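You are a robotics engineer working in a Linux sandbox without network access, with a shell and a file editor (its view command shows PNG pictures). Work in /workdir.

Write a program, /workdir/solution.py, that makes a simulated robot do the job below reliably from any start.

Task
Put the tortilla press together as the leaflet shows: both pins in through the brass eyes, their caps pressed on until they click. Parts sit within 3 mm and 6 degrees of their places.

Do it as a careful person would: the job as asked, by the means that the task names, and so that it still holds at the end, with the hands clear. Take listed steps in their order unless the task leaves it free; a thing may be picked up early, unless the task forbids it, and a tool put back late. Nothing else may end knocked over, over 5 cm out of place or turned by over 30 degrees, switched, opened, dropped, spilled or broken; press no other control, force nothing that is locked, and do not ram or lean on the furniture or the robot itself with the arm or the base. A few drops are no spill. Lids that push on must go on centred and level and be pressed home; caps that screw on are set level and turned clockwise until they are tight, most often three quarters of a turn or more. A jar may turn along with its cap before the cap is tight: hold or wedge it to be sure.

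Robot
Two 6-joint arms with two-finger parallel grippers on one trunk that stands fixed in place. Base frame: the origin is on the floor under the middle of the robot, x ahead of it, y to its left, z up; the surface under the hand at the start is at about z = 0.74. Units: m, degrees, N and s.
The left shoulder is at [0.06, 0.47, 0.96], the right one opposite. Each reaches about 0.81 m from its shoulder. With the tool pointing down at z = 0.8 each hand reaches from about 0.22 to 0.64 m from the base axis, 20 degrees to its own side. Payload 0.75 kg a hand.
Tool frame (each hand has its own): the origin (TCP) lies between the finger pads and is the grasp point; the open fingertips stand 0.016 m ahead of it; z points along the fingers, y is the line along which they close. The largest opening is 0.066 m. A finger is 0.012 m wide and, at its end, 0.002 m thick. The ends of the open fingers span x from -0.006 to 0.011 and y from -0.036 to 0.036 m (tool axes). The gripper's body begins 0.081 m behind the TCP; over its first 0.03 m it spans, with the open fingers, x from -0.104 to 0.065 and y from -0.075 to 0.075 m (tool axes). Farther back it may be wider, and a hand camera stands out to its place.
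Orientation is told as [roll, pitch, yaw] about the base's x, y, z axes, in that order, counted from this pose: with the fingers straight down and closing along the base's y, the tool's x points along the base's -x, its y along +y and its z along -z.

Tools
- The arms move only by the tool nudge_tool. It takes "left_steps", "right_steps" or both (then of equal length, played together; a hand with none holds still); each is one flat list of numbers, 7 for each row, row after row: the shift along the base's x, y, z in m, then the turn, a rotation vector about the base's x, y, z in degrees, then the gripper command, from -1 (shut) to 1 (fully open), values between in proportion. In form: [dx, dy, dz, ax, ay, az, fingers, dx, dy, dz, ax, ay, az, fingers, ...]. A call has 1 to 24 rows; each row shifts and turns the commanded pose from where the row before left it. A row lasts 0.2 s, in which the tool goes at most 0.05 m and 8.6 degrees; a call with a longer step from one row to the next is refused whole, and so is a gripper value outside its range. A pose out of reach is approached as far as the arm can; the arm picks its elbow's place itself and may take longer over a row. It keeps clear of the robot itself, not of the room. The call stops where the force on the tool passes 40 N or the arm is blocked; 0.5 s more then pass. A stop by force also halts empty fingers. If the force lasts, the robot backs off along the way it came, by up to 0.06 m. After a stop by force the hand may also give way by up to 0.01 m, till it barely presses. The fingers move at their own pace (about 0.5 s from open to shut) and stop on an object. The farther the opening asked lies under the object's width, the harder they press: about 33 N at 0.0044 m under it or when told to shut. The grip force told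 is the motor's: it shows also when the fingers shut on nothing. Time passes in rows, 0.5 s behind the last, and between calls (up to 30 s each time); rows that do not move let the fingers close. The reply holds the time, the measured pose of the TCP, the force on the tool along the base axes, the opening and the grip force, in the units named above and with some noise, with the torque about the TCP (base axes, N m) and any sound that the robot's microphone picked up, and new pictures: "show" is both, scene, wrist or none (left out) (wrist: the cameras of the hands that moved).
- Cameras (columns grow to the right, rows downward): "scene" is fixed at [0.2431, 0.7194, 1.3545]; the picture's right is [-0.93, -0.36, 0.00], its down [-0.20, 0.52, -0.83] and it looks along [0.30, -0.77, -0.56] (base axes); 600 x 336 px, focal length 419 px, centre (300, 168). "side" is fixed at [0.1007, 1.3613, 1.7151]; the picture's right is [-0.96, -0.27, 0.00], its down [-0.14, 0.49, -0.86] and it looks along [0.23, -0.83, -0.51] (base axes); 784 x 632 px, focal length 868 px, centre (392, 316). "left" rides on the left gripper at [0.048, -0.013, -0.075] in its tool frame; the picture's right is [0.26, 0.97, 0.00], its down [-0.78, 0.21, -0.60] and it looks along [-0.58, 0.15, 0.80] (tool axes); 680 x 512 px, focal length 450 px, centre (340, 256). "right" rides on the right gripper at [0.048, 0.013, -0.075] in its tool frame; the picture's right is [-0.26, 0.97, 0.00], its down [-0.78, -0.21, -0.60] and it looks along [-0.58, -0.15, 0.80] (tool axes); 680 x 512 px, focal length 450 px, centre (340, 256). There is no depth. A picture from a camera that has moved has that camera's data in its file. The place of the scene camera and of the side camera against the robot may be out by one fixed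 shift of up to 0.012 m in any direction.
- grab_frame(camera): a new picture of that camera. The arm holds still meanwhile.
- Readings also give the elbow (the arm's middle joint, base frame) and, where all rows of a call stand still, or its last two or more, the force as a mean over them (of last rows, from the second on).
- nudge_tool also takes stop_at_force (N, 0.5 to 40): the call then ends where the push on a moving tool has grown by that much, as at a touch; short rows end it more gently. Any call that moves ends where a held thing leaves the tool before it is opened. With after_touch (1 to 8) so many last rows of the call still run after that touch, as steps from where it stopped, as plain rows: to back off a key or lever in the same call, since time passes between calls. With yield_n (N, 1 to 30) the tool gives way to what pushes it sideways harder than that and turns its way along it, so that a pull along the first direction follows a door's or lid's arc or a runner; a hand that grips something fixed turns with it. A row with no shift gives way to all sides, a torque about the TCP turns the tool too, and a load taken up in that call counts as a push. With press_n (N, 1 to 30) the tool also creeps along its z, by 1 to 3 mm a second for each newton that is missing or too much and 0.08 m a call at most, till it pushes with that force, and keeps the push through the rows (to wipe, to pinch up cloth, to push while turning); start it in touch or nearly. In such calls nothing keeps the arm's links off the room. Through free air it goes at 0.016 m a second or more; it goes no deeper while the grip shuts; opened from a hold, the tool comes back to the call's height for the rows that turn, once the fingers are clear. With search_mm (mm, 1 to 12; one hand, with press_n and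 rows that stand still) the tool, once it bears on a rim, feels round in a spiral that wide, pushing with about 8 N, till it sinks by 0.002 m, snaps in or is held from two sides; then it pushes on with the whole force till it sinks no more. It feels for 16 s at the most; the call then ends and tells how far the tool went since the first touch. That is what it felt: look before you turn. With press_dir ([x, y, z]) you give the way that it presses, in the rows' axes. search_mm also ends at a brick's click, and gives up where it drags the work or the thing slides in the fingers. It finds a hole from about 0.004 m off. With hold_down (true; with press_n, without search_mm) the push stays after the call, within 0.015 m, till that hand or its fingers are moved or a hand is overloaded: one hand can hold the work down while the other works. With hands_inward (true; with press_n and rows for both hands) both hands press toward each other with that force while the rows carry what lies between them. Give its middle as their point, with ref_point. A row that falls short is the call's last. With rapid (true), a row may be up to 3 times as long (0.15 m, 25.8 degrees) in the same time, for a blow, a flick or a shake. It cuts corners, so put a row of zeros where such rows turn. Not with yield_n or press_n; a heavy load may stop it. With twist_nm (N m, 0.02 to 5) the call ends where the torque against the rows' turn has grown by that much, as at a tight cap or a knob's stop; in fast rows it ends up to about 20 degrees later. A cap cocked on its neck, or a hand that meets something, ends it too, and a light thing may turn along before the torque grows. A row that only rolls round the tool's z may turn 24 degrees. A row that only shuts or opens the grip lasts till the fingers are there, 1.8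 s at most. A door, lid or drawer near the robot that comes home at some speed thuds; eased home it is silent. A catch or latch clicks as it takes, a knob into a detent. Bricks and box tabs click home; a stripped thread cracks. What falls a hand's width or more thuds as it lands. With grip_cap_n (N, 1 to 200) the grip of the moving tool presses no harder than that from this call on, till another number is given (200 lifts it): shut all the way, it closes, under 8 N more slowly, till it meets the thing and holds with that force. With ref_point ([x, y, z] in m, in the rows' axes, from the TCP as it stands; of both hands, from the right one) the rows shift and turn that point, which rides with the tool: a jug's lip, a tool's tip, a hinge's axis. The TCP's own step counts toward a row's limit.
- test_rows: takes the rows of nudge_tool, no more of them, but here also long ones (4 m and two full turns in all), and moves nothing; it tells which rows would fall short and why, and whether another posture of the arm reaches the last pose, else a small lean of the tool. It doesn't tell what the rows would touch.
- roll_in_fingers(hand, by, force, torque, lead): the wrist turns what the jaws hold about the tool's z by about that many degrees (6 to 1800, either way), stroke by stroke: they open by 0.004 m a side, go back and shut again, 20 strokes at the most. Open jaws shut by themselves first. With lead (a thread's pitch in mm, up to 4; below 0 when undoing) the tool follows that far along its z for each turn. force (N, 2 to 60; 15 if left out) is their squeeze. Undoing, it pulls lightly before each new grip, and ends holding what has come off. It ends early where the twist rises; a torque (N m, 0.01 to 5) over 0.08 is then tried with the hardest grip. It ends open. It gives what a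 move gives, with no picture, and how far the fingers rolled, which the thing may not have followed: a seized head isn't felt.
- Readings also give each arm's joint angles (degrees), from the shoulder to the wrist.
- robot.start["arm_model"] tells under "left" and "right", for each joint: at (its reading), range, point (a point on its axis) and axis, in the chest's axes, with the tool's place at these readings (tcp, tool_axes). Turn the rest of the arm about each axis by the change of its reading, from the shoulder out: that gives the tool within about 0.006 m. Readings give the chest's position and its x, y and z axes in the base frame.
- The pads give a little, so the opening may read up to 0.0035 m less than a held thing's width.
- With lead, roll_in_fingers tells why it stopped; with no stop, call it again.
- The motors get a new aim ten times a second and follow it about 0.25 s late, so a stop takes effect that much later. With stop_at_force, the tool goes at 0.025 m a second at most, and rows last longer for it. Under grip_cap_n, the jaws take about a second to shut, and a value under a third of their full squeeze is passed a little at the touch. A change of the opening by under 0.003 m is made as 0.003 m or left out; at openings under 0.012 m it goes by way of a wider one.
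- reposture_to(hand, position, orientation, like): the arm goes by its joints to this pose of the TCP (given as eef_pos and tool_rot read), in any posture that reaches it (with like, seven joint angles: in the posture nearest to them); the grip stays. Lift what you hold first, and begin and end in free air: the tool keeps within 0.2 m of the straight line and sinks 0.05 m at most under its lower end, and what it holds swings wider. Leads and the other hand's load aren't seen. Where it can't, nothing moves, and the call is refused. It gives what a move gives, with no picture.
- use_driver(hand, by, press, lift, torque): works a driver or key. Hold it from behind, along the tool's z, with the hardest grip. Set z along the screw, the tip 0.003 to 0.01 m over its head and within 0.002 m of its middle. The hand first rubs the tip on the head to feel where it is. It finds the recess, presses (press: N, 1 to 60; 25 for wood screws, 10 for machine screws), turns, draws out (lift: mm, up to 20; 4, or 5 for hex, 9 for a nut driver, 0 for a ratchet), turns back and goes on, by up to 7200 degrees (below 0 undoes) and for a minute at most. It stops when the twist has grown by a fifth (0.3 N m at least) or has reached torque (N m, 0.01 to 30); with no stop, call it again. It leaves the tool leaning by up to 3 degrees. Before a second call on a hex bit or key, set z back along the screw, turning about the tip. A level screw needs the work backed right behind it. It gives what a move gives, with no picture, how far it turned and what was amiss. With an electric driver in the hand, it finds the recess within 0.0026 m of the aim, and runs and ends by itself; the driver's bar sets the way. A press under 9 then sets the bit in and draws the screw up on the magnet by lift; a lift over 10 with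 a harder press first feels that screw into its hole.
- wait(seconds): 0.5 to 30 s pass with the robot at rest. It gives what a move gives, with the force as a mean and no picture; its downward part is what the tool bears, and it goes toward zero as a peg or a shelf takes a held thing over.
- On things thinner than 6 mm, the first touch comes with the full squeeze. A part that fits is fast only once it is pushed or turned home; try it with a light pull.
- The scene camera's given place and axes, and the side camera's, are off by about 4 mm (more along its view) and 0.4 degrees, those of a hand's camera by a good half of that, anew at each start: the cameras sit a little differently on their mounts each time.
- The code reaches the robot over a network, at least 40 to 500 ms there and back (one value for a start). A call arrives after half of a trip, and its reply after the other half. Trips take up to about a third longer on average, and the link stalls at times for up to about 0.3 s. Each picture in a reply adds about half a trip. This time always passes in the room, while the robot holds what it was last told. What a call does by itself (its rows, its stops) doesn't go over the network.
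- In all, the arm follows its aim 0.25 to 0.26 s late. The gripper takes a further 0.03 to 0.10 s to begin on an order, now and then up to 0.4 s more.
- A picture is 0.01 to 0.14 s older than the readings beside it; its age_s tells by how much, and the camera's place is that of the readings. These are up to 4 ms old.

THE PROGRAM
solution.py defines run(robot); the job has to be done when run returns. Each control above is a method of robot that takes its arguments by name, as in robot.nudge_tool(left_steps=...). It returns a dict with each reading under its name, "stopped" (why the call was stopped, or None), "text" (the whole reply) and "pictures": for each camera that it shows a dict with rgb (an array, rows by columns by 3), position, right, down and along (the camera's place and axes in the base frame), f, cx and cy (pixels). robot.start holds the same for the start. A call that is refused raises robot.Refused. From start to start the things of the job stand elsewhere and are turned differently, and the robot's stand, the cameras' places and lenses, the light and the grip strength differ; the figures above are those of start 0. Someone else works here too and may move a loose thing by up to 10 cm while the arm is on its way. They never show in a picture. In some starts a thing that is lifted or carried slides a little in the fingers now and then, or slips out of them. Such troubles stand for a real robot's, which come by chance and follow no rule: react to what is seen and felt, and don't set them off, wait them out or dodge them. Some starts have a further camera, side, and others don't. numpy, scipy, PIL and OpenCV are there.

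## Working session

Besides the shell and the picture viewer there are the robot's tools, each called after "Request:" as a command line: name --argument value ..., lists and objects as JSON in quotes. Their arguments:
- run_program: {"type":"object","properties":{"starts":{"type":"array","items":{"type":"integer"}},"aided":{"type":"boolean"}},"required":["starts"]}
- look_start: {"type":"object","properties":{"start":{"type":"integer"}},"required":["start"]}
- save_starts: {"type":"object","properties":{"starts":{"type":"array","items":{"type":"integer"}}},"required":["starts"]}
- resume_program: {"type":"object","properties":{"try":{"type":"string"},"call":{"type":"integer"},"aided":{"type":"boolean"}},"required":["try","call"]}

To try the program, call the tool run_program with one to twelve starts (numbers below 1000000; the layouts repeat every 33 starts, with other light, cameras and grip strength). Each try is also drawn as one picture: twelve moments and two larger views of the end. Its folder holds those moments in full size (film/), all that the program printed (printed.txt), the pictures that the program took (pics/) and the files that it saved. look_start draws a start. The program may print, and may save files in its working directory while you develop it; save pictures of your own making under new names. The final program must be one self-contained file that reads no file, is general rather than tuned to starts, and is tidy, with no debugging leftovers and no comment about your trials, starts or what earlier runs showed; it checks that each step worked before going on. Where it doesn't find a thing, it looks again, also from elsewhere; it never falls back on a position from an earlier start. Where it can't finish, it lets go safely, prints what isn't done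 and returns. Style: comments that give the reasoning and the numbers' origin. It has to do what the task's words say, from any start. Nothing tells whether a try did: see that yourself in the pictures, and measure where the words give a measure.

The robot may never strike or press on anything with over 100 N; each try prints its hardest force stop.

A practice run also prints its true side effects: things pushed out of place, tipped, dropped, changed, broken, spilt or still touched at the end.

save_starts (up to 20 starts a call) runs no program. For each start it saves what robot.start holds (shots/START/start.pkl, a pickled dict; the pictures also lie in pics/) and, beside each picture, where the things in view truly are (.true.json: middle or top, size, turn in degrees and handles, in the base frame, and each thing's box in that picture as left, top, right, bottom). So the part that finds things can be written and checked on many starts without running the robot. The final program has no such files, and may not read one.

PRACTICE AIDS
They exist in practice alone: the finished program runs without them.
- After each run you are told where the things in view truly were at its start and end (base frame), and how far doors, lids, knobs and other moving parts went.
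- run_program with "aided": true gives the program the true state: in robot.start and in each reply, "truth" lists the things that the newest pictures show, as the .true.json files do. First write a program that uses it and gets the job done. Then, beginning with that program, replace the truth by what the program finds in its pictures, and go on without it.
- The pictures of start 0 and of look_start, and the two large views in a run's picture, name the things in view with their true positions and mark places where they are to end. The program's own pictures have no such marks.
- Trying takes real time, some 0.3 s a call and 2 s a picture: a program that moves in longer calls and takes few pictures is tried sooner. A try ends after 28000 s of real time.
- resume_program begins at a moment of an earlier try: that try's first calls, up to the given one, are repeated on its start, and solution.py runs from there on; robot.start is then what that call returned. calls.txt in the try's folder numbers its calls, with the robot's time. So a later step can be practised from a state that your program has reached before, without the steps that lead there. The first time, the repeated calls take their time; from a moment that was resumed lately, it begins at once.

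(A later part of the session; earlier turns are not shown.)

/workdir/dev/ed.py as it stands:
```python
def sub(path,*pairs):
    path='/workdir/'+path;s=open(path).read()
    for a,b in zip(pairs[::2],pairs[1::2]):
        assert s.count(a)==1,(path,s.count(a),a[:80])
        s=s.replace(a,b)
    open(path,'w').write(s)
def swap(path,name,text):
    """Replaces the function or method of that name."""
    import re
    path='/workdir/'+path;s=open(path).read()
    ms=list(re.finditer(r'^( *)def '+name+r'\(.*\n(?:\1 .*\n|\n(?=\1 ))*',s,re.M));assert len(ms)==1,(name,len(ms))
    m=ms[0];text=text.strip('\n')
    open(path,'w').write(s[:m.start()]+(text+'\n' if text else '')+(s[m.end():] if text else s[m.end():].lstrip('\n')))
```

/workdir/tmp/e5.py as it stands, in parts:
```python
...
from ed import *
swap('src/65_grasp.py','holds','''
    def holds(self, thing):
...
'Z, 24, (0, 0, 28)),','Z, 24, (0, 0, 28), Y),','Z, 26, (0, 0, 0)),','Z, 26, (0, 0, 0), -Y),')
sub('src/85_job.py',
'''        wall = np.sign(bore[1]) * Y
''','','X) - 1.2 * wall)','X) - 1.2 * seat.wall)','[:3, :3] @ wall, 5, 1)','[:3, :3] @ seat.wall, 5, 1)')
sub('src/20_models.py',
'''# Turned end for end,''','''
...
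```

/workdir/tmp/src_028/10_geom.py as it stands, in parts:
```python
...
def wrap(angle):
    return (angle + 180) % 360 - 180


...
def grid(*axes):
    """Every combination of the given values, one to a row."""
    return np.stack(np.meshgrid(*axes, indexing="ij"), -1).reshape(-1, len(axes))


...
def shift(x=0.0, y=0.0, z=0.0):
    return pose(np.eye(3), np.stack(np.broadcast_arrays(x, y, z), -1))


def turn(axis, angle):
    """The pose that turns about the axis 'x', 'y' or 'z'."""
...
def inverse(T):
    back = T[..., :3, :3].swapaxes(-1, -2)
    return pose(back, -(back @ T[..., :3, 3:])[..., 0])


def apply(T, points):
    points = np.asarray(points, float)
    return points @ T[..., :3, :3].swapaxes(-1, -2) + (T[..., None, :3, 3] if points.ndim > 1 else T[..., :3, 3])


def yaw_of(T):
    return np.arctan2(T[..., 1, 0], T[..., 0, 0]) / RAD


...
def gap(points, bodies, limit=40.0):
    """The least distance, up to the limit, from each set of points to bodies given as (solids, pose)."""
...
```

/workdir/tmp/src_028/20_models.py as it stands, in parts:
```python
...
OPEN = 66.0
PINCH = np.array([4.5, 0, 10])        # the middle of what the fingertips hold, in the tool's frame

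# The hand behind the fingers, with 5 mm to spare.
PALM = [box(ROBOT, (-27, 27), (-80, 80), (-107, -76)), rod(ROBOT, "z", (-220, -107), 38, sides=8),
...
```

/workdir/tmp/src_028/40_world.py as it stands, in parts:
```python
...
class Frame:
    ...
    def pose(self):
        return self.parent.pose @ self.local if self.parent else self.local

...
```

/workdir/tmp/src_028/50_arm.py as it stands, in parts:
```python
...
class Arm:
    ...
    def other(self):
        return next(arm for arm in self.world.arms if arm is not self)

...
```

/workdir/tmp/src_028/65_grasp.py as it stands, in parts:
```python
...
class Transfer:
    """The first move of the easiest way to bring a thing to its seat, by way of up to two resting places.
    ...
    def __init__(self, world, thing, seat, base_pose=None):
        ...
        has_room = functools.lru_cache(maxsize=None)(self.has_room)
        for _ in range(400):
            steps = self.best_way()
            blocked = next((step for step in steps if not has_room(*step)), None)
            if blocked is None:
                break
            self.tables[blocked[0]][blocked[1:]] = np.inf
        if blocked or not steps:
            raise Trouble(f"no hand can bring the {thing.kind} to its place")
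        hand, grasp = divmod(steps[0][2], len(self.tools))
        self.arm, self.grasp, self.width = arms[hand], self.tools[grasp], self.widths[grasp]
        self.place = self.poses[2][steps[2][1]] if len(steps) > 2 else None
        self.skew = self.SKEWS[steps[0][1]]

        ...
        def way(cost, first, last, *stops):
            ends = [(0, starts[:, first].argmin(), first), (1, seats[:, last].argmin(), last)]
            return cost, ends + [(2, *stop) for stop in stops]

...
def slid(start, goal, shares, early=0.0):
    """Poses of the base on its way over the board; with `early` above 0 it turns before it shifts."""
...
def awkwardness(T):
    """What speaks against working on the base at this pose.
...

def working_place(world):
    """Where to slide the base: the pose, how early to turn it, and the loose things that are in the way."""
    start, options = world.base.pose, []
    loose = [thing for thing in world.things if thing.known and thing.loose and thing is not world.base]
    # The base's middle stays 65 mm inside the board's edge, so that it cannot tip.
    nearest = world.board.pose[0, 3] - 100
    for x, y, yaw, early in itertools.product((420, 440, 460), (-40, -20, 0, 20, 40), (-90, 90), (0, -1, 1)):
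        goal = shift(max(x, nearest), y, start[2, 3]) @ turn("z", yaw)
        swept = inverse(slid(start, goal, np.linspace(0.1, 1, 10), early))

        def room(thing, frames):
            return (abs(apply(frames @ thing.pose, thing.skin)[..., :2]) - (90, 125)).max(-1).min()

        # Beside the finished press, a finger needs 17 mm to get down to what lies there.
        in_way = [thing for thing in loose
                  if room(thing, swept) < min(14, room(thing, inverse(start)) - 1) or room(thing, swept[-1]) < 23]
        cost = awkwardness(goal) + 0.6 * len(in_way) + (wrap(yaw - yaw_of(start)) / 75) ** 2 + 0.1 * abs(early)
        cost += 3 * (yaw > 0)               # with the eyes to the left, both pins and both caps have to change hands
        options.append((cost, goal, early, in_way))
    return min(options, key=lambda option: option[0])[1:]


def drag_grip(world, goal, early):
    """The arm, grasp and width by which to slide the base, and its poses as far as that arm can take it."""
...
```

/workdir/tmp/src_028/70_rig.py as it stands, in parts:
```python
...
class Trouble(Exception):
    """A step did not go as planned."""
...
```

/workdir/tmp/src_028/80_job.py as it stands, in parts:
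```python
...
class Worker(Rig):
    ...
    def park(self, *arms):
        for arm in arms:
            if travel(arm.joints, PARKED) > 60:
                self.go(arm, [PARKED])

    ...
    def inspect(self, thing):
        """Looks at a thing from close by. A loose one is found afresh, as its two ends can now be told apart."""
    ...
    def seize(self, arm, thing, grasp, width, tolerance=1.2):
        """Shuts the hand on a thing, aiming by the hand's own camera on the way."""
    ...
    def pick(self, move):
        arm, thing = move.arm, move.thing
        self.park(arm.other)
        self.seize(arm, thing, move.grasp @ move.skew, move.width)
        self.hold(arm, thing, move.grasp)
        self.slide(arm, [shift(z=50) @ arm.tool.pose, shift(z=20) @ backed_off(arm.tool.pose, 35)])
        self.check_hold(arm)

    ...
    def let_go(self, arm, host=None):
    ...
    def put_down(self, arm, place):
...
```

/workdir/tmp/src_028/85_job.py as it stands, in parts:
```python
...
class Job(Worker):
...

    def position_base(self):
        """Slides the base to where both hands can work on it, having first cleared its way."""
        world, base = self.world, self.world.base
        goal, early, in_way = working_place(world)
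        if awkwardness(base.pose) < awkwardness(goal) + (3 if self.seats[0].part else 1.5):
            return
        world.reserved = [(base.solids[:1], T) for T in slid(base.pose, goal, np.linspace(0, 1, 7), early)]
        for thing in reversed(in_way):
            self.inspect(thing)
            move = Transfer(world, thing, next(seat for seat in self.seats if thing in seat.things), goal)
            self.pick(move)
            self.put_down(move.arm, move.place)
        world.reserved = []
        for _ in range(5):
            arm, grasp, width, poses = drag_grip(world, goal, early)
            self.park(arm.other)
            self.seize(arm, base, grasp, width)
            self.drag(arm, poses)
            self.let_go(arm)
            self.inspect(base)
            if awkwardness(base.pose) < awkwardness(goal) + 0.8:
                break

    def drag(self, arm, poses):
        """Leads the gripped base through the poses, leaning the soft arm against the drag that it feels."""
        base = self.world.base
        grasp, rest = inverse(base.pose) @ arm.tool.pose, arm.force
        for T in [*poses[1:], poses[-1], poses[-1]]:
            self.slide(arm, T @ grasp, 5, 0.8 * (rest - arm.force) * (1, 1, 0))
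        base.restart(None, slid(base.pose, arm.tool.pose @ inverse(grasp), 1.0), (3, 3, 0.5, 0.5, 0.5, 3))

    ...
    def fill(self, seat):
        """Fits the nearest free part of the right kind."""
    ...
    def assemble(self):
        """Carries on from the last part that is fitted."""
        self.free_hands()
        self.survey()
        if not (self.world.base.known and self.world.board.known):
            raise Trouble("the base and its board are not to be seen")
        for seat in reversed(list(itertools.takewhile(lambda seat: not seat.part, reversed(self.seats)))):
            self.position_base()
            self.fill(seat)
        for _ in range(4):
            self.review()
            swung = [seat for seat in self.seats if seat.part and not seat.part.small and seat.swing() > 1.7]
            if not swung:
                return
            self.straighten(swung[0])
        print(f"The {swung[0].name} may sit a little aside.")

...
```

```bash
cd /workdir; cmp solution.py tmp/solution_028.py && echo "solution = 028 build"; ls runs/028_start222/pics/*.png | sed 's/.*\///' | tr '\n' ' ' | tail -c 1500; echo; cat dev/lib.py; cat dev/t_207.py | head -40; cat dev/t_drops.py | head -70; cat dev/x_drop.py
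```

```text
solution = 028 build
g 061_left.png 066_left.png 071_left.png 075_left.png 076_right.png 079_left.png 080_right.png 086_left.png 087_right.png 100_left.png 101_right.png 112_left.png 113_right.png 122_left.png 123_right.png 125_right.png 129_right.png 135_right.png 139_right.png 142_right.png 144_right.png 153_right.png 162_right.png 169_right.png 177_right.png 186_right.png 190_right.png 193_left.png 196_left.png 201_left.png 205_left.png 207_right.png 210_right.png 217_left.png 219_left.png 228_left.png 243_left.png 259_right.png 262_right.png 265_right.png 267_right.png 277_right.png 281_right.png 282_left.png 289_right.png 290_left.png 303_right.png 304_left.png 315_right.png 316_left.png 319_right.png 322_right.png 326_right.png 330_right.png 339_scene.png 340_side.png 343_right.png 345_right.png 349_left.png 351_left.png 354_right.png 356_right.png 361_scene.png 362_side.png 364_right.png 367_right.png 370_left.png 373_left.png 375_right.png 377_right.png 382_scene.png 383_side.png 385_right.png 388_right.png 391_left.png 394_left.png 396_right.png 398_right.png 403_scene.png 404_side.png 406_right.png 408_right.png 412_left.png 414_left.png 416_right.png 418_right.png 423_scene.png 424_side.png 426_right.png 428_right.png 432_left.png 434_left.png 436_right.png 438_right.png 443_scene.png 444_side.png 446_right.png 448_right.png 452_left.png 454_left.png 456_right.png 458_right.png 463_scene.png 464_side.png 466_right.png 468_right.png 472_left.png 474_left.png 476_right.png 478_right.png 
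import sys,pickle,json,glob,time,os
sys.path[:0]=['/workdir','/workdir/dev']
from mont import mont
for _f in sorted(glob.glob('/workdir/src/[1-8]*.py')): exec(compile(open(_f).read(),_f,'exec'))
np.set_printoptions(suppress=True,linewidth=200,precision=2)
def truth_of(s):
    th={}
    for f in glob.glob(f'/workdir/shots/{s%33}/pics/*.true.json'):
        for t in json.load(open(f))['things']: th[t['name'],tuple(t['centre'])]=t
    return list(th.values())
def truepose(t):
    n=t['name'];c=np.array(t['centre'])*1e3;z0=t['foot_top_z'][0]*1e3;Y=turn('z',t['yaw'])
    if n=='press base': return 'base',shift(c[0],c[1],z0)@Y
    if n=='top plate': return 'plate',shift(c[0],c[1],z0)@Y@shift(y=88)
    if n=='walnut lever': return 'lever',shift(*c)@Y@shift(y=-118.5)
    if n=='brass wear block': return 'block',shift(*c)@Y@turn('y',t['tilt'])@shift(z=-2)
    if n=='red-headed pivot pin': return 'pin',shift(*c)@turn('z',t['yaw']-172-90)@shift(37)
    if n=='red pin cap': return 'cap',shift(*c)@turn('z',t['yaw']-175-90)
    if n=='grey prep board': return 'board',shift(c[0],c[1],740)@Y
    if n=='press leaflet': return 'leaflet',shift(c[0],c[1],740)@Y
    return None,None
def err_of(th,truth):
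    c=[T for k,T in map(truepose,truth) if k==th.kind]
    if not c: return None
    T=min(c,key=lambda T:length(apply(T,th.middle)-apply(th.pose,th.middle)))
    ax={'pin':0,'cap':0,'block':2}.get(th.kind,1)
    return apply(th.pose,th.middle)-apply(T,th.middle),angle_between(T[:3,ax],th.pose[:3,ax])
def draw(world,pic,z=1,g=.7):
    im=cv2.resize((255*(np.clip(pic.rgb[:,:,::-1],0,255)/255.)**g).astype(np.uint8),None,fx=z,fy=z,interpolation=cv2.INTER_CUBIC)
    back=inverse(pic.camera.pose);B=[(s,back@T) for s,T in world.bodies()+[(a.fingers[:2],a.tool.pose) for a in world.arms]]
    for i,(S,T) in enumerate(B):
        o=Outline(pic,S,T,B[:i]+B[i+1:])
        for p in pic.project(apply(T,o.points)): cv2.circle(im,tuple((((p+.5)*z-.5)*8).round().astype(int)),6,(0,255,0) if i%2 else (255,255,0),-1,cv2.LINE_AA,3)
    return im
def load_state(run,n):
    """World just before picture n was looked at, and that picture."""
    d=pickle.load(open(f'/workdir/runs/{run}/w{n:03d}.pkl','rb'));w=World()
    for m in d['members'][len(w.members):]:
        cls=Linkage if 'errors' in m else Camera if 'grey' in m else Frame
        o=cls.__new__(cls);o.world=w;w.members.append(o)
    res=lambda v:w.members[v[1]] if isinstance(v,tuple) and v[0]=='M' else v
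    for o,m in zip(w.members,d['members']): vars(o).update({k:res(v) for k,v in m.items()})
    for m in d['arms']:
        a=Arm.__new__(Arm);a.world=w;vars(a).update({k:res(v) for k,v in m.items()});w.arms.append(a)
    w.covariance=d['cov']
    for t in w.things:
        if len(t.votes)!=len(t.lookalikes): t.votes=np.zeros(1)
    return w,load_pic(w,run,n)
def load_pic(w,run,n):
    f=sorted([f for f in glob.glob(f'/workdir/runs/{run}/pics/*.png') if '/000_' not in f],key=lambda f:int(os.path.basename(f).split('_')[0]))[pics_of(run).index(n)];name=f.split('_')[-1][:-4];data=json.load(open(f[:-3]+'json'))
    data['rgb']=cv2.imread(f)[:,:,::-1];p=Picture([m for m in w.members if getattr(m,'name','')==name][0],data);p.n=n
    return p
def pics_of(run): return sorted(int(os.path.basename(f)[1:-4]) for f in glob.glob(f'/workdir/runs/{run}/w*.pkl'))
def zoom(fit,size=400,box=None):
    pic=fit.picture;o=Outline(pic,fit.solids,fit.pose,fit.others,spacing=4);px,_=o.motion(fit.pose);off,ev=o.match(px,1.5);g=ev*np.exp(-(off/1.6)**2)
    c=(px.min(0)+px.max(0))/2;z=size/((px.max(0)-px.min(0)).max()+14)
    if box: c=np.array(box[:2]);z=size/box[2]
    M=np.array([[z,0,size/2-z*c[0]],[0,z,size/2-z*c[1]]]);im=cv2.warpAffine((255*(np.clip(pic.rgb[:,:,::-1],0,255)/255)**.65).astype(np.uint8),M,(size,size),flags=cv2.INTER_CUBIC)
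    for p,e in zip(px,g): cv2.circle(im,tuple((M@np.r_[p,1]*8).round().astype(int)),10,(int(255*(1-e)),int(255*e),0),-1,cv2.LINE_AA,3)
    return im
from lib import *
def setup(s,n):
    global w,mounts,S,job
    S=s;run=f'026_start{s}';ns=pics_of(run)
    w0,_=load_state(run,ns[0]);mounts={a.name:a.camera.local for a in w0.arms}
    w,_=load_state(run,min(k for k in ns if k>=n))
    job=Job.__new__(Job);job.world=w;job.arms=w.arms;job.seats=seats_of(w)
def pic(name):
    f=f'/workdir/runs/025_start{S}/pics/{name}';data=json.load(open(f+'.json'));data['rgb']=cv2.imread(f+'.png')[:,:,::-1]
    a=w.arms[name.endswith('right')];T=camera_pose(data)@inverse(mounts[a.name])
    a.read({a.name+'_gripper_width':.023 if a.held else .048 if a.name=='right' and closing else .066,a.name+'_ft_force':[0,0,0],a.name+'_eef_pos':T[:3,3]/1000,a.name+'_tool_rot':Rotation.from_matrix(T[:3,:3]*(-1,1,-1)).as_euler('xyz',degrees=True)})
    return Picture(a.camera,data)
def show(tag):
    t=w.lever;print(tag,[(x.kind[:3],[(int(100*f.quality),int(f.size)) for f in x.fits]) for x in w.things if x.fits],'bore',t.pose[:3,3],'y',t.pose[:3,1],'up',t.pose[2,:3],'votes',t.votes,'pinch',apply(inverse(t.pose)@w.arms[1].tool.pose,PINCH))
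def look(*ns):
    ps=[pic(n) for n in ns]
    if w.arms[1].held: w.lever.jolt(.12)
    t0=time.process_time();w.observe(ps,[w.base,w.plate,w.lever],[w.lever]);show((ns,round(time.process_time()-t0,1)));return ps
for s,n,dx,seq in((207,364,(13,-5),['418_right','424_right','428_right','435_right',('439_right','440_left'),('442_right','443_left')]),
                   (199,290,(-7,-1),['378_left','383_right','386_right','396_right',('400_right','401_left'),('403_right','404_left'),('412_right','413_left')])):
    setup(s,n);closing=False
    for a in w.arms: a.held=None
    w.lever.attach(None)
    w.base.local=shift(*dx)@w.base.local;w.base.jolt(.5)
    p=pic(seq[0]);w.lever.known=False;w.observe([p],[w.base,w.plate,w.board]);ps=[p]
    if s==207:
        w.lever.fallen=True;ps.append(pic('420_left'));w.observe(ps[1:],[w.base,w.plate,w.board])
    print(w.find(w.lever,ps));show('found')
    closing=True;look(seq[1]);look(seq[2]);a=w.arms[1]
    G=inverse(w.lever.pose)@a.tool.pose;G=inverse(w.lever.pose)@backed_off(a.tool.pose,-24)
    tools=grasps('lever')[0];G0=min(tools,key=lambda T:length(difference(T,G)*(1,.01,1,1,1,1)));G0=shift(y=G[1,3]-G0[1,3])@G0
    a.linkage.set(a.joints_for(w.lever.pose@G0));job.hold(a,w.lever,G0)
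    look(seq[3])
    for q in seq[4:]: ps=look(*q);print('   misfit',job.seats[4].misfit(w.lever),a.joints)
    try: print(spare_place(a)[:3,3])
    except Trouble as e: print(e)
    cv2.imwrite(f'../tmp/r{s}.png',np.hstack([draw(w,p) for p in ps]))
exec(open('/workdir/dev/lib.py').read())
import re
rows=[]
for f in sorted(glob.glob('runs/01[5-9]*/trace.txt')+glob.glob('runs/0[2-9]*/trace.txt')):
    run=f.split('/')[1];L=open(f,errors='ignore').read().split('\n')
    for i,l in enumerate(L):
        if not('TROUBLE stopped' in l and 'left the tool' in l): continue
        n0=int(l.split()[0]);ns=pics_of(run);a=[n for n in ns if n<n0][-1];b=[n for n in ns if n>n0]
        if not b: continue
        try: w0,_=load_state(run,a);w1,_=load_state(run,b[0])
        except Exception as e: continue
        held=[x.held for x in w0.arms if x.held and x.name in l]
        if not held: continue
        k=w0.things.index(held[0]);t=w1.things[k];at=apply(t.pose,t.middle)
        pick=next((j for j in range(i,len(L)) if ' plan ' in L[j]),None)
        end=None
        if pick:
            m=[x for x in L[i:pick] if f'find {t.kind} True' in x]
            if m: end=np.array(re.findall(r'\[(.*?)\]',m[-1])[0].split(),float)
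        step=[x.split()[1] for x in L[i-8:i] if re.search(r' (present|put_down|pick|enter|creep)',x)]
        rows.append((t.kind,run,n0,step[-1:],at.round(),None if end is None else end.round(),None if end is None else round(length((end-at)[:2])),'edge %d'%(w1.board.pose[0,3]-195)))
for r in sorted(rows,key=lambda r:(r[0],r[4][2])): print(*r)

_D={}
def _drop_go(job,arm,postures,_go=Job.go):
    if 'rng' not in _D:
        _D['rng']=r=np.random.default_rng(int(abs(sum(job.robot.start['pictures']['scene']['position']))*1e7)%99991+SEED)
        _D['todo']={k for k,p in PROB.items() if r.random()<p}
    t=arm.held
    if t and t.kind in _D['todo'] and traceback.extract_stack()[-2].name=='present':
        _D['todo'].discard(t.kind);share=_D['rng'].uniform(.35,1)
        way=next(w for w in (route(arm,postures[0],m) for m in (36,20,8)) if w is not None)
        c=np.array([arm.joints,*way]);d=np.r_[0,np.cumsum(travel(c[:-1],c[1:]))]
        part=[q for q,x in zip(c[1:],d[1:]) if x<share*d[-1]]+[np.array([np.interp(share*d[-1],d,a) for a in c.T])]
        job.follow({arm:part},24);job.grip(arm,arm.width+7);job.grip(arm,0)
        log('FORCED DROP',t.kind,'%.2f'%share,apply(t.pose,t.middle),'w',arm.width);_D['kind']=t.kind;_D['told']=None
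        raise Trouble('forced drop of the '+t.kind)
    return _go(job,arm,postures)
Job.go=_drop_go
def _truth(job,p,*a):
    key={'plate':'top plate','lever':'lever','pin':'pivot pin','cap':'pin cap','block':'block'}.get(_D.get('kind'))
    tr=_S['last'].get('truth') or []
    tr=tr['things'] if isinstance(tr,dict) else tr
    pickle.dump(tr,open('t%03d.pkl'%p.n,'wb'))
    for t in tr:
        if key and key in t['name']:
            c=tuple((np.array(t['centre'])*200).round())
            if c not in _D.setdefault('seen',set()): _D['seen'].add(c);log('TRUE',key,np.array(t['centre'])*1e3,'yaw',t.get('yaw'),'tilt',t.get('tilt'))
_wrap(Job,'picture',_truth,True)
SEED=1;PROB=dict(plate=.7,pin=.8,cap=.5,block=.5,lever=1)
```

View /workdir/runs/028_start222/pics/478_right.png

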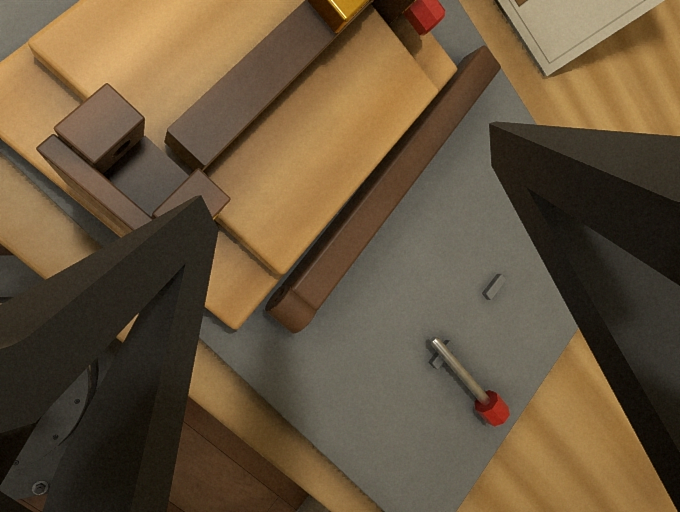

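```bash
cd /workdir && grep -n -B1 -A4 "class Trouble" src/*.py; cat dev/ed.py; sed -n 1,140p src/40_world.py
```

```text
src/70_rig.py-2-
src/70_rig.py:3:class Trouble(Exception):
src/70_rig.py-4-    """A step did not go as planned."""
src/70_rig.py-5-
src/70_rig.py-6-
src/70_rig.py-7-PARKED = np.array([5.0, -28, 112, 0, 85, 0])        # high up on the arm's own side, clear of the work
def sub(path,*pairs):
    path='/workdir/'+path;s=open(path).read()
    for a,b in zip(pairs[::2],pairs[1::2]):
        assert s.count(a)==1,(path,s.count(a),a[:80])
        s=s.replace(a,b)
    open(path,'w').write(s)
def swap(path,name,text):
    """Replaces the function or method of that name."""
    import re
    path='/workdir/'+path;s=open(path).read()
    ms=list(re.finditer(r'^( *)def '+name+r'\(.*\n(?:\1 .*\n|\n(?=\1 ))*',s,re.M));assert len(ms)==1,(name,len(ms))
    m=ms[0];text=text.strip('\n')
    open(path,'w').write(s[:m.start()]+(text+'\n' if text else '')+(s[m.end():] if text else s[m.end():].lstrip('\n')))
# ------------------------------------------------------------------------------ what is where

def links(side, q):
    """The frames of upper arm, forearm and tool at joint angles q; `side` is 1 for the right arm, else -1."""
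    q = np.moveaxis(np.asarray(q, float), -1, 0)
    upper = shift(60, -470 * side, 960) @ turn("z", side * q[0]) @ turn("y", q[1])
    fore = upper @ shift(59.55, 0, 300) @ turn("y", q[2]) @ turn("z", side * q[3])
    return upper, fore, fore @ shift(z=300) @ turn("y", q[4]) @ turn("z", side * q[5]) @ shift(z=199.7)


def joints_for(side, T):
    """The joint angles that give tool pose T, with the elbow up. Out of reach, the elbow is straight."""
    wrist = T[..., :3, 3] - 199.7 * T[..., :3, 2] - (60, -470 * side, 960)
    reach, upper, crook = length(wrist), np.hypot(59.55, 300), np.arctan2(59.55, 300)
    swing = np.arctan2(wrist[..., 1], wrist[..., 0])
    bend = np.arccos(np.clip((reach ** 2 - upper ** 2 - 300 ** 2) / (600 * upper), -1, 1))
    lean = np.arccos(wrist[..., 2] / reach) - np.arctan2(300 * np.sin(bend), upper + 300 * np.cos(bend))
    R = inverse(turn("z", swing / RAD) @ turn("y", (lean + bend) / RAD)) @ T
    return np.stack([side * swing, lean - crook, bend + crook, side * np.arctan2(R[..., 1, 2], R[..., 0, 2]),
                     np.arccos(np.clip(R[..., 2, 2], -1, 1)), side * np.arctan2(R[..., 2, 1], -R[..., 2, 0])], -1) / RAD


def spread_of(distance, angle):
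    return np.repeat([distance, angle], 3).astype(float)


UPPER_ARM = [box(ROBOT, (-25, 25), (-25, 25), (0, 270)), box(ROBOT, (-25, 90), (-45, 45), (250, 330))]
FOREARM = [box(ROBOT, (-22, 22), (-25, 25), (0, 200)), box(ROBOT, (-28, 28), (-55, 55), (190, 320))]


class Linkage:
    """Where an arm's tool is, going by its joints. Each joint's zero and the arm's foot are a little off."""

    def __init__(self, world, side):
        self.world, self.side = world, side
        self.joints, self.errors = np.zeros(6), np.zeros(9)
        # Together these spreads make the 2 to 6 degrees by which the tool's reading is said to be off.
        self.rows = world.enlist(self, (1.2, 1.0, 1.2, 3.2, 3.0, 3.2, 6, 6, 6))

    def links(self, q):
        return [shift(*self.errors[6:]) @ T for T in links(self.side, q + self.errors[:6])]

    def joints_for(self, T):
        return joints_for(self.side, shift(*-self.errors[6:]) @ T) - self.errors[:6]

    def set(self, joints):
        self.joints = joints
        self.upper, self.fore, self.pose = self.links(joints)

    def jacobian(self):
        """The tool's twist, in its own frame, for a degree of each joint."""
        moved = inverse(self.pose) @ self.links(self.joints + 1e-3 * np.eye(6))[2]
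        return np.c_[moved[:, :3, 3], moved[:, (2, 0, 1), (1, 2, 0)] / RAD].T / 1e-3

    def slopes(self):
        J = np.zeros((6, len(self.world.covariance)))
        J[:, self.rows] = np.c_[self.jacobian(), np.r_[self.pose[:3, :3].T, np.zeros((3, 3))]]
        return J

    def correct(self, step):
        self.errors = self.errors + step
        self.set(self.joints)


class Frame:
    """A pose that is being estimated: `local` in its parent's frame, or in the room's if it has no parent."""

    def __init__(self, world, parent, local, spread):
        self.world, self.parent, self.local = world, parent, local
        self.rows = world.enlist(self, spread)

    @property
    def pose(self):
        return self.parent.pose @ self.local if self.parent else self.local

    def own_slopes(self):
        return np.eye(len(self.world.covariance))[self.rows]

    def slopes(self):
        """How the pose's twist depends on the filter's errors."""
        J = self.own_slopes()
        return J + adjoint(inverse(self.local)) @ self.parent.slopes() if self.parent else J

    def seen_from(self, other):
        """The pose in another frame, with its slopes."""
        if other is None:
            return self.pose, self.slopes()
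        T = inverse(other.pose) @ self.pose
        return T, self.slopes() - adjoint(inverse(T)) @ other.slopes()

    def correct(self, step):
        self.local = self.local @ twist_pose(step)

    def loosen(self, spread, frame=np.eye(4)):
        """Allows for an unseen motion, whose spread is told in a frame within this one."""
        A = adjoint(frame) * spread
        self.world.covariance[self.rows, self.rows] += A @ A.T

    def attach(self, parent):
        self.local, H = self.seen_from(parent)
        self.parent = parent
        self.world.recast(self.rows, H)

    def restart(self, parent, local, spread, frame=np.eye(4)):
        self.parent, self.local = parent, local
        self.world.recast(self.rows, 0)
        self.loosen(spread, frame)


class Camera(Frame):
    def __init__(self, world, name, parent, local, spread):
        super().__init__(world, parent, local, spread)
        self.name, self.grey = name, BOARD_RGB

    def balance(self, picture):
        """Takes the board's colour as this camera sees it: the commonest near-grey before the robot."""
        pixels = picture.project(apply(inverse(self.pose), grid(range(260, 680, 5), range(-450, 450, 5), [BOARD])))
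        pixels = pixels[picture.holds(pixels)]
        if len(pixels):
            logs = read(picture.logs, pixels[None])[0]
            for slack in (1.0, 0.6, 0.35):
                r, g, b = (logs - self.grey).T
                near = (abs(r) < 0.25 + 0.15 * slack) & (abs(r - g) < 0.12 * slack) & (abs(g - b) < 0.09 * slack)
                if near.sum() > 200:
                    self.grey = np.median(logs[near], 0)


class Thing(Frame):
    """A part of the kit. Its parent is the tool that holds it or the part that it sits in, if any."""

    def __init__(self, world, kind):
        super().__init__(world, None, shift(), np.zeros(6))
        self.kind, self.solids = kind, MODELS[kind]
        self.skin = skin_of(self.solids)
        self.middle = (self.skin.min(0) + self.skin.max(0)) / 2
        self.small = kind in ("block", "pin", "cap")
        self.known = self.fallen = False
        self.lost_at, self.range = np.zeros(3), np.inf      # where to look for it
        # How far it may seem to shift while a hand comes for it. A bar's shift along its length hardly shows.
        self.slack = 4 if kind in RAILS else 18
```

```bash
cd /workdir && cat src/70_rig.py; grep -n -A22 "^def gap" src/10_geom.py; grep -n -A10 "def bodies" src/40_world.py; grep -l "drag" runs/02*/trace.txt | while read f; do awk -v f=$f '/fill top plate/{p=1} / drag /{if(p)n++} END{if(n)print f,n}' $f; done
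```

```text
# ------------------------------------------------------------------------------------ moving

class Trouble(Exception):
    """A step did not go as planned."""


PARKED = np.array([5.0, -28, 112, 0, 85, 0])        # high up on the arm's own side, clear of the work
NO_PUSH = np.zeros(3)


class Rig:
    """Moves the arms along joint paths, making up for their sag and friction."""

    def __init__(self, robot):
        self.robot, self.world = robot, World()
        self.arms = [Arm(self.world, name, robot.start) for name in ("left", "right")]
        self.clicked = False
        for arm in self.arms:
            self.recommand(arm)
        self.follow({arm: [arm.joints + (0, -10, 4, 0, 0, 0), PARKED] for arm in self.arms})

    def take(self, reply):
        self.clicked |= any(sound in reply["text"].partition("heard:")[2] for sound in ("snap", "click"))
        for arm in self.arms:
            arm.read(reply)

    def recommand(self, arm):
        """The robot does not tell its commanded pose, so at the start and after a stop it is given a known one."""
        arm.command, arm.lean = arm.joints - arm.lag[:, 0], np.zeros(6)
        T = links(arm.side, arm.command)[2]
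        angles = Rotation.from_matrix(T[:3, :3] * (-1, 1, -1)).as_euler("xyz", degrees=True)
        try:
            self.take(self.robot.reposture_to(hand=arm.name, position=list(T[:3, 3] / 1000), orientation=list(angles)))
        except self.robot.Refused:
            arm.lag_covariance[:, 0, 0] += 1

    def send(self, commands):
        """Plays each arm's joint commands, a row for each or as many as the limits of a row demand."""
        rows = {}
        for arm, path in commands.items():
            rows[arm] = [arm.command]
            for command in path:
                step = difference(*links(arm.side, [command, rows[arm][-1]])[2])
                pieces = int(max(length(step[:3]) / 47, length(step[3:]) / 8.1)) + 1    # a row: 50 mm, 8.6 degrees
                rows[arm] += list(np.linspace(rows[arm][-1], command, pieces + 1)[1:])
        count = max(map(len, rows.values())) + 1        # two rows at rest give the force as a mean
        for first in range(0, count, 24):
            steps = {}
            for arm, path in rows.items():
                part = [path[min(i, len(path) - 1)] for i in range(first, min(first + 24, count) + 1)]
                tools, arm.command = links(arm.side, part)[2], part[-1]
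                steps[arm.name + "_steps"] = [float(value) for a, b in zip(tools, tools[1:]) for value in
                                              (*difference(b, a) * spread_of(0.001, 1), 2 * arm.opening / OPEN - 1)]
            reply = self.robot.nudge_tool(**steps)
            self.take(reply)
            if reply["stopped"] or "out of reach" in reply["text"]:
                for arm in commands:
                    self.recommand(arm)
                raise Trouble(reply["stopped"] or "a pose was out of reach")

    def follow(self, ways, pace=40.0, pushes=None):
        """Leads arms through their postures, about `pace` mm to a row.

        Arms that may touch something are given `pushes`, the forces they are to press with. What they
        then lag is the work's doing, so nothing is learnt from it.
        """
        commands, before = {}, {arm: arm.joints for arm in ways}
        for arm, way in ways.items():
            corners = [arm.joints, *way]
            path = np.vstack([np.linspace(a, b, int(travel(a, b) / 15) + 2) for a, b in zip(corners, corners[1:])])
            tools = links(arm.side, path)[2]
            moves = np.array([difference(b, a) for a, b in zip(tools, tools[1:])])
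            rows = np.r_[0, np.cumsum(np.maximum(length(moves[:, :3]) / pace, length(moves[:, 3:]) / min(pace / 4, 7)))]
            # The first and last rows are short ones, so that nothing is jerked.
            shares = np.cumsum([0.4, *np.ones(int(rows[-1] + 0.2)), 0.4])
            wanted = np.array([np.interp(shares / shares[-1] * rows[-1], rows, angles) for angles in path.T]).T
            commands[arm] = arm.commands_for(wanted, pushes[arm] if pushes else NO_PUSH)
        self.send(commands)
        if not pushes:
            for arm in ways:
                arm.learn_lag(before[arm])

    def go(self, arm, postures):
        """Takes the arm through free air to the first of the postures that it can get to."""
        for margin, goal in itertools.product((25 if arm.held else 36, 18, 8), postures[:4]):
            way = route(arm, goal, margin)
            if way is not None:
                return self.follow({arm: way}, 24 if arm.held else 40)
        raise Trouble(f"the {arm.name} arm has no free way")

    def slide(self, arm, goal, pace=10.0, push=None):
        self.follow({arm: arm.line_to(goal)}, pace, None if push is None else {arm: push})

    def settle(self, arm, goal, tolerance, point=PINCH, along=Z):
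        """Goes to a pose, again and again until a point of the hand is close enough, above all across `along`."""
        for _ in range(7):
            self.slide(arm, goal, 6)
            miss = apply(goal, point) - apply(arm.tool.pose, point)
            if length(miss - 0.5 * along * (miss @ along)) < tolerance:
                break

    def creep(self, arm, start, direction, distance, limit, step=2.5):
        """Advances from the pose `start` in short steps, pushing harder where it sticks, up to the limit in N.

        Returns how far it got.
        """
        gone, push = (arm.tool.pose - start)[:3, 3] @ direction, 0.0
        for _ in range(int(2 * distance / step) + 16):
            self.slide(arm, shift(*direction * min(gone + step, distance + 1)) @ start, 2, direction * push)
            gained = (arm.tool.pose - start)[:3, 3] @ direction - gone
            gone += gained
            if gone > distance - 0.5 or (gained < 0.4 and push == limit):
                break
            # Sideways the arm yields 3 mm to the newton, so a push that moves it is changed only gently.
            push = np.clip(push + (1 + 0.4 * push if gained < 0.4 else 0.3 * (0.8 * step - gained)), 0, limit)
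        self.world.base.jolt(0.08)
        return gone

    def squeeze(self, arm, brace, direction):
        """Presses two hands toward each other, harder and harder, and tells whether something clicked."""
        self.clicked = False
        for force in range(3, 31, 3):       # a push fit takes 6 to 24 N
            pushes = {arm: force * direction, brace: -force * direction}
            try:
                self.follow({arm: [arm.joints], brace: [brace.joints]}, 2, pushes)
            except Trouble:
                break
            if self.clicked:
                break
        self.relax(arm, brace)
        return self.clicked

    def relax(self, *arms):
        """Takes all push off the arms, so that they do not spring when the fingers open."""
        for arm in arms:
            arm.lean = np.zeros(6)
        self.send({arm: np.linspace(arm.command, arm.joints - arm.lag[:, 0], 5)[1:] for arm in arms})

    def grip(self, arm, opening):
        arm.opening = min(opening, OPEN)
        self.send({arm: [arm.command] * 3})


208:def gap(points, bodies, limit=40.0):
209-    """The least distance, up to the limit, from each set of points to bodies given as (solids, pose)."""
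210-    flat = points.reshape(-1, 3).astype(np.float32)
211-    squares = (flat * flat).sum(1)
212-    least = np.full(len(flat), limit, np.float32)
213-    for solids, T in bodies:
214-        for solid in solids:
215-            if not solid.mark:
216-                centre = apply(T, solid.centre).astype(np.float32)
217-                near = np.nonzero(squares - flat @ (2 * centre) < (solid.radius + limit) ** 2 - centre @ centre)[0]
218-                normals = (solid.normals @ T[:3, :3].T).astype(np.float32)
219-                beyond = normals @ flat[near].T - (solid.offsets + normals @ T[:3, 3]).astype(np.float32)[:, None]
220-                least[near] = np.minimum(least[near], beyond.max(0))
221-    return least.reshape(points.shape[:-1]).min(-1, initial=limit)
222-
223-
224-def cast(bodies, rays):
225-    """Distance, colour and normal of what each ray from the origin meets first."""
226-    distance = np.full(len(rays), np.inf)
227-    colour = np.full(len(rays), UNKNOWN)
228-    normal = np.zeros((len(rays), 3))
229-    for solids, T in bodies:
230-        eye, local = inverse(T)[:3, 3], rays @ T[:3, :3]
244:    def bodies(self, without=()):
245-        return [thing.body for thing in self.things if thing.placed and thing not in without]
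246-
247-    def missing(self):
248-        return [thing for thing in self.things if not thing.known and thing is not self.leaflet]
249-
250-    def lose(self, thing):
251-        """Forgets where a thing is. It may have come to lie anyhow."""
252-        thing.attach(None)
253-        if not (thing.fallen or thing.small):
254-            # Large things do not roll, and the floor and the leaflet's drawings have their colours.
runs/020_start72/trace.txt 5
```

```bash
cd /workdir && sed -n 140,175p src/40_world.py && cat > tmp/e1.py <<'EOF'
import sys; sys.path.insert(0,'/workdir/dev')
from ed import *
sub('src/70_rig.py','''    """A step did not go as planned."""

''','''    """A step did not go as planned."""


class NoGrip(Trouble):
    def __init__(self, thing):
        super().__init__(f"no hand can bring the {thing.kind} to its place")
        self.thing = thing

''')
sub('src/65_grasp.py','''raise Trouble(f"no hand can bring the {thing.kind} to its place")''','raise NoGrip(thing)')
swap('src/65_grasp.py','working_place','''
def room(thing, base_poses):
    """How far a thing lies from the base's sides, at the nearest of these poses."""
    return (abs(apply(inverse(base_poses) @ thing.pose, thing.skin)[..., :2]) - (90, 125)).max(-1).min()


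def working_place(world, hemmed=None):
    """Where to slide the base: the pose, how early to turn it, and the loose things that are in the way.

    A thing that is `hemmed` in by the base cannot be put aside, so the base has to get clear of it.
    """
    start, options = world.base.pose, []
    # The base's middle stays 65 mm inside the board's edge, so that it cannot tip.
    nearest = world.board.pose[0, 3] - 100
    spots = start[:2, 3] + grid(*[range(-45, 46, 15)] * 2) if hemmed else grid((420, 440, 460), range(-40, 41, 20))
    for (x, y), yaw, early in itertools.product(spots, (-90, 90), (0, -1, 1)):
        goal = shift(max(x, nearest), y, start[2, 3]) @ turn("z", yaw)
        swept = slid(start, goal, np.linspace(0.1, 1, 10), early)
        in_way = [thing for thing in world.lying_about()
                  if room(thing, swept) < min(14, room(thing, start) - 1) or room(thing, swept[-1]) < FINGER_ROOM + 6]
        cost = awkwardness(goal) + 0.6 * len(in_way) + (wrap(yaw - yaw_of(start)) / 75) ** 2 + 0.1 * abs(early)
        cost += 3 * (yaw > 0)               # with the eyes to the left, both pins and both caps have to change hands
        if hemmed not in in_way:
            options.append((cost, goal, early, in_way))
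    if not options:
        raise Trouble(f"the base cannot get clear of the {hemmed.kind}")
    return min(options, key=lambda option: option[0])[1:]
''')
sub('src/20_models.py','''PINCH = np.array([4.5, 0, 10])        # the middle of what the fingertips hold, in the tool's frame
''','''PINCH = np.array([4.5, 0, 10])        # the middle of what the fingertips hold, in the tool's frame
FINGER_ROOM = 17.0                    # between two things: a finger is 13 mm thick at their tops, and needs 4 of play
''')
sub('src/40_world.py','''    def missing(self):
''','''    def lying_about(self):
        return [thing for thing in self.things if thing.known and thing.loose and thing is not self.base]

    def missing(self):
''')
swap('src/85_job.py','position_base','''
    def put_aside(self, things, base_pose, reserved):
        """Sets things down clear of the reserved bodies, where they can be fetched for a base at the given pose."""
        self.world.reserved = reserved
        try:
            for thing in reversed(things):
                self.inspect(thing)
                move = Transfer(self.world, thing, next(seat for seat in self.seats if thing in seat.things), base_pose)
                self.pick(move)
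                self.put_down(move.arm, move.place)
        finally:
            self.world.reserved = []

    def position_base(self, hemmed=None):
        """Slides the base to where both hands can work on it, having first cleared its way."""
        world, base = self.world, self.world.base
        goal, early, in_way = working_place(world, hemmed)
        if not hemmed and awkwardness(base.pose) < awkwardness(goal) + (3 if self.seats[0].part else 1.5):
            return
        self.put_aside(in_way, goal, [(base.solids[:1], T) for T in slid(base.pose, goal, np.linspace(0, 1, 7), early)])
        for _ in range(5):
            arm, grasp, width, poses = drag_grip(world, goal, early)
            self.park(arm.other)
            self.seize(arm, base, grasp, width)
            self.drag(arm, poses)
            self.let_go(arm)
            self.inspect(base)
            if room(hemmed, base.pose) > FINGER_ROOM if hemmed else awkwardness(base.pose) < awkwardness(goal) + 0.8:
                break

    def make_room(self, thing):
        """Moves away whatever lies so close beside a thing that no finger gets down between them."""
        world, skin = self.world, apply(thing.pose, thing.skin)
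        if abs(room(thing, world.base.pose)) < FINGER_ROOM:
            self.position_base(thing)
        else:
            close = [other for other in world.lying_about()
                     if other is not thing and gap(skin, [other.body]) < FINGER_ROOM]
            around = shift(*grid((-15, 15), (-15, 15)).T) @ thing.pose
            self.put_aside(close, world.base.pose, [(thing.solids, T) for T in around])
''')
sub('src/85_job.py','''            self.position_base()
            self.fill(seat)
''','''            try:
                self.position_base()
                self.fill(seat)
            except NoGrip as trouble:
                self.make_room(trouble.thing)
                raise
''')
EOF
python3 tmp/e1.py && awk 'length>120{print FILENAME": "$0}' src/*.py; grep -n "reserved" src/*.py; for s in 208 209 210 211 212 216 219; do echo $s $(grep -E "^ *[0-9]+ +fill (wear block|lever|lever pin|lever cap|hinge pin|hinge cap)$" runs/027_start$s/trace.txt | tr -s ' ' | tr '\n' ';'); done
```

```text
        self.slack = 4 if kind in RAILS else 18
        self.fits, self.score = [], 0.0
        self.lookalikes = LOOKALIKES.get(kind, shift([0]))
        self.votes = np.zeros(len(self.lookalikes))         # the evidence for each

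    @property
    def body(self):
        return self.solids, self.pose

    @property
    def postures(self):
        return (POSTURES if self.fallen else RESTS)[self.kind]

    @property
    def astray(self):
        """Whether it is a fallen wooden part, which the rest of the press is easily taken for."""
        return self.fallen and not self.small

    @property
    def placed(self):
        """Whether it is known, and so is any part that it sits in."""
        return self.known and (not isinstance(self.parent, Thing) or self.parent.placed)

    @property
    def loose(self):
        return self.kind in GRIPS and not self.parent

    @property
    def seen(self):
        """Whether the latest pictures showed it where it is thought to be."""
        return any(fit.quality > FAIR_FIT for fit in self.fits)

    @property
    def missed(self):
        """Whether they should have shown it, and did not."""
        return not self.seen and any(fit.size > (12 if self.small else 50) for fit in self.fits)
src/40_world.py:229:        self.reserved = []                  # room in which nothing is to be set down
src/65_grasp.py:115:        others = world.bodies([thing, world.board, under]) + [(under.solids[1:], under.pose)] + world.reserved
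src/85_job.py:15:    def put_aside(self, things, base_pose, reserved):
src/85_job.py:16:        """Sets things down clear of the reserved bodies, where they can be fetched for a base at the given pose."""
src/85_job.py:17:        self.world.reserved = reserved
src/85_job.py:25:            self.world.reserved = []
208
209
210 157 fill hinge pin; 218 fill hinge cap; 266 fill wear block; 324 fill lever; 383 fill lever pin; 443 fill lever cap;
211 167 fill hinge pin; 231 fill hinge cap; 287 fill wear block; 369 fill lever; 388 fill lever; 443 fill lever pin; 512 fill lever cap;
212 130 fill hinge pin; 222 fill hinge cap; 300 fill wear block; 408 fill lever; 474 fill lever pin; 565 fill lever cap;
216 76 fill hinge pin; 139 fill hinge cap; 201 fill wear block; 253 fill lever; 336 fill lever pin; 405 fill lever cap;
219 141 fill hinge pin; 202 fill hinge cap; 263 fill wear block; 342 fill lever; 408 fill lever pin; 470 fill lever cap;grep: runs/027_start208/trace.txt: No such file or directory
grep: runs/027_start209/trace.txt: No such file or directory
```

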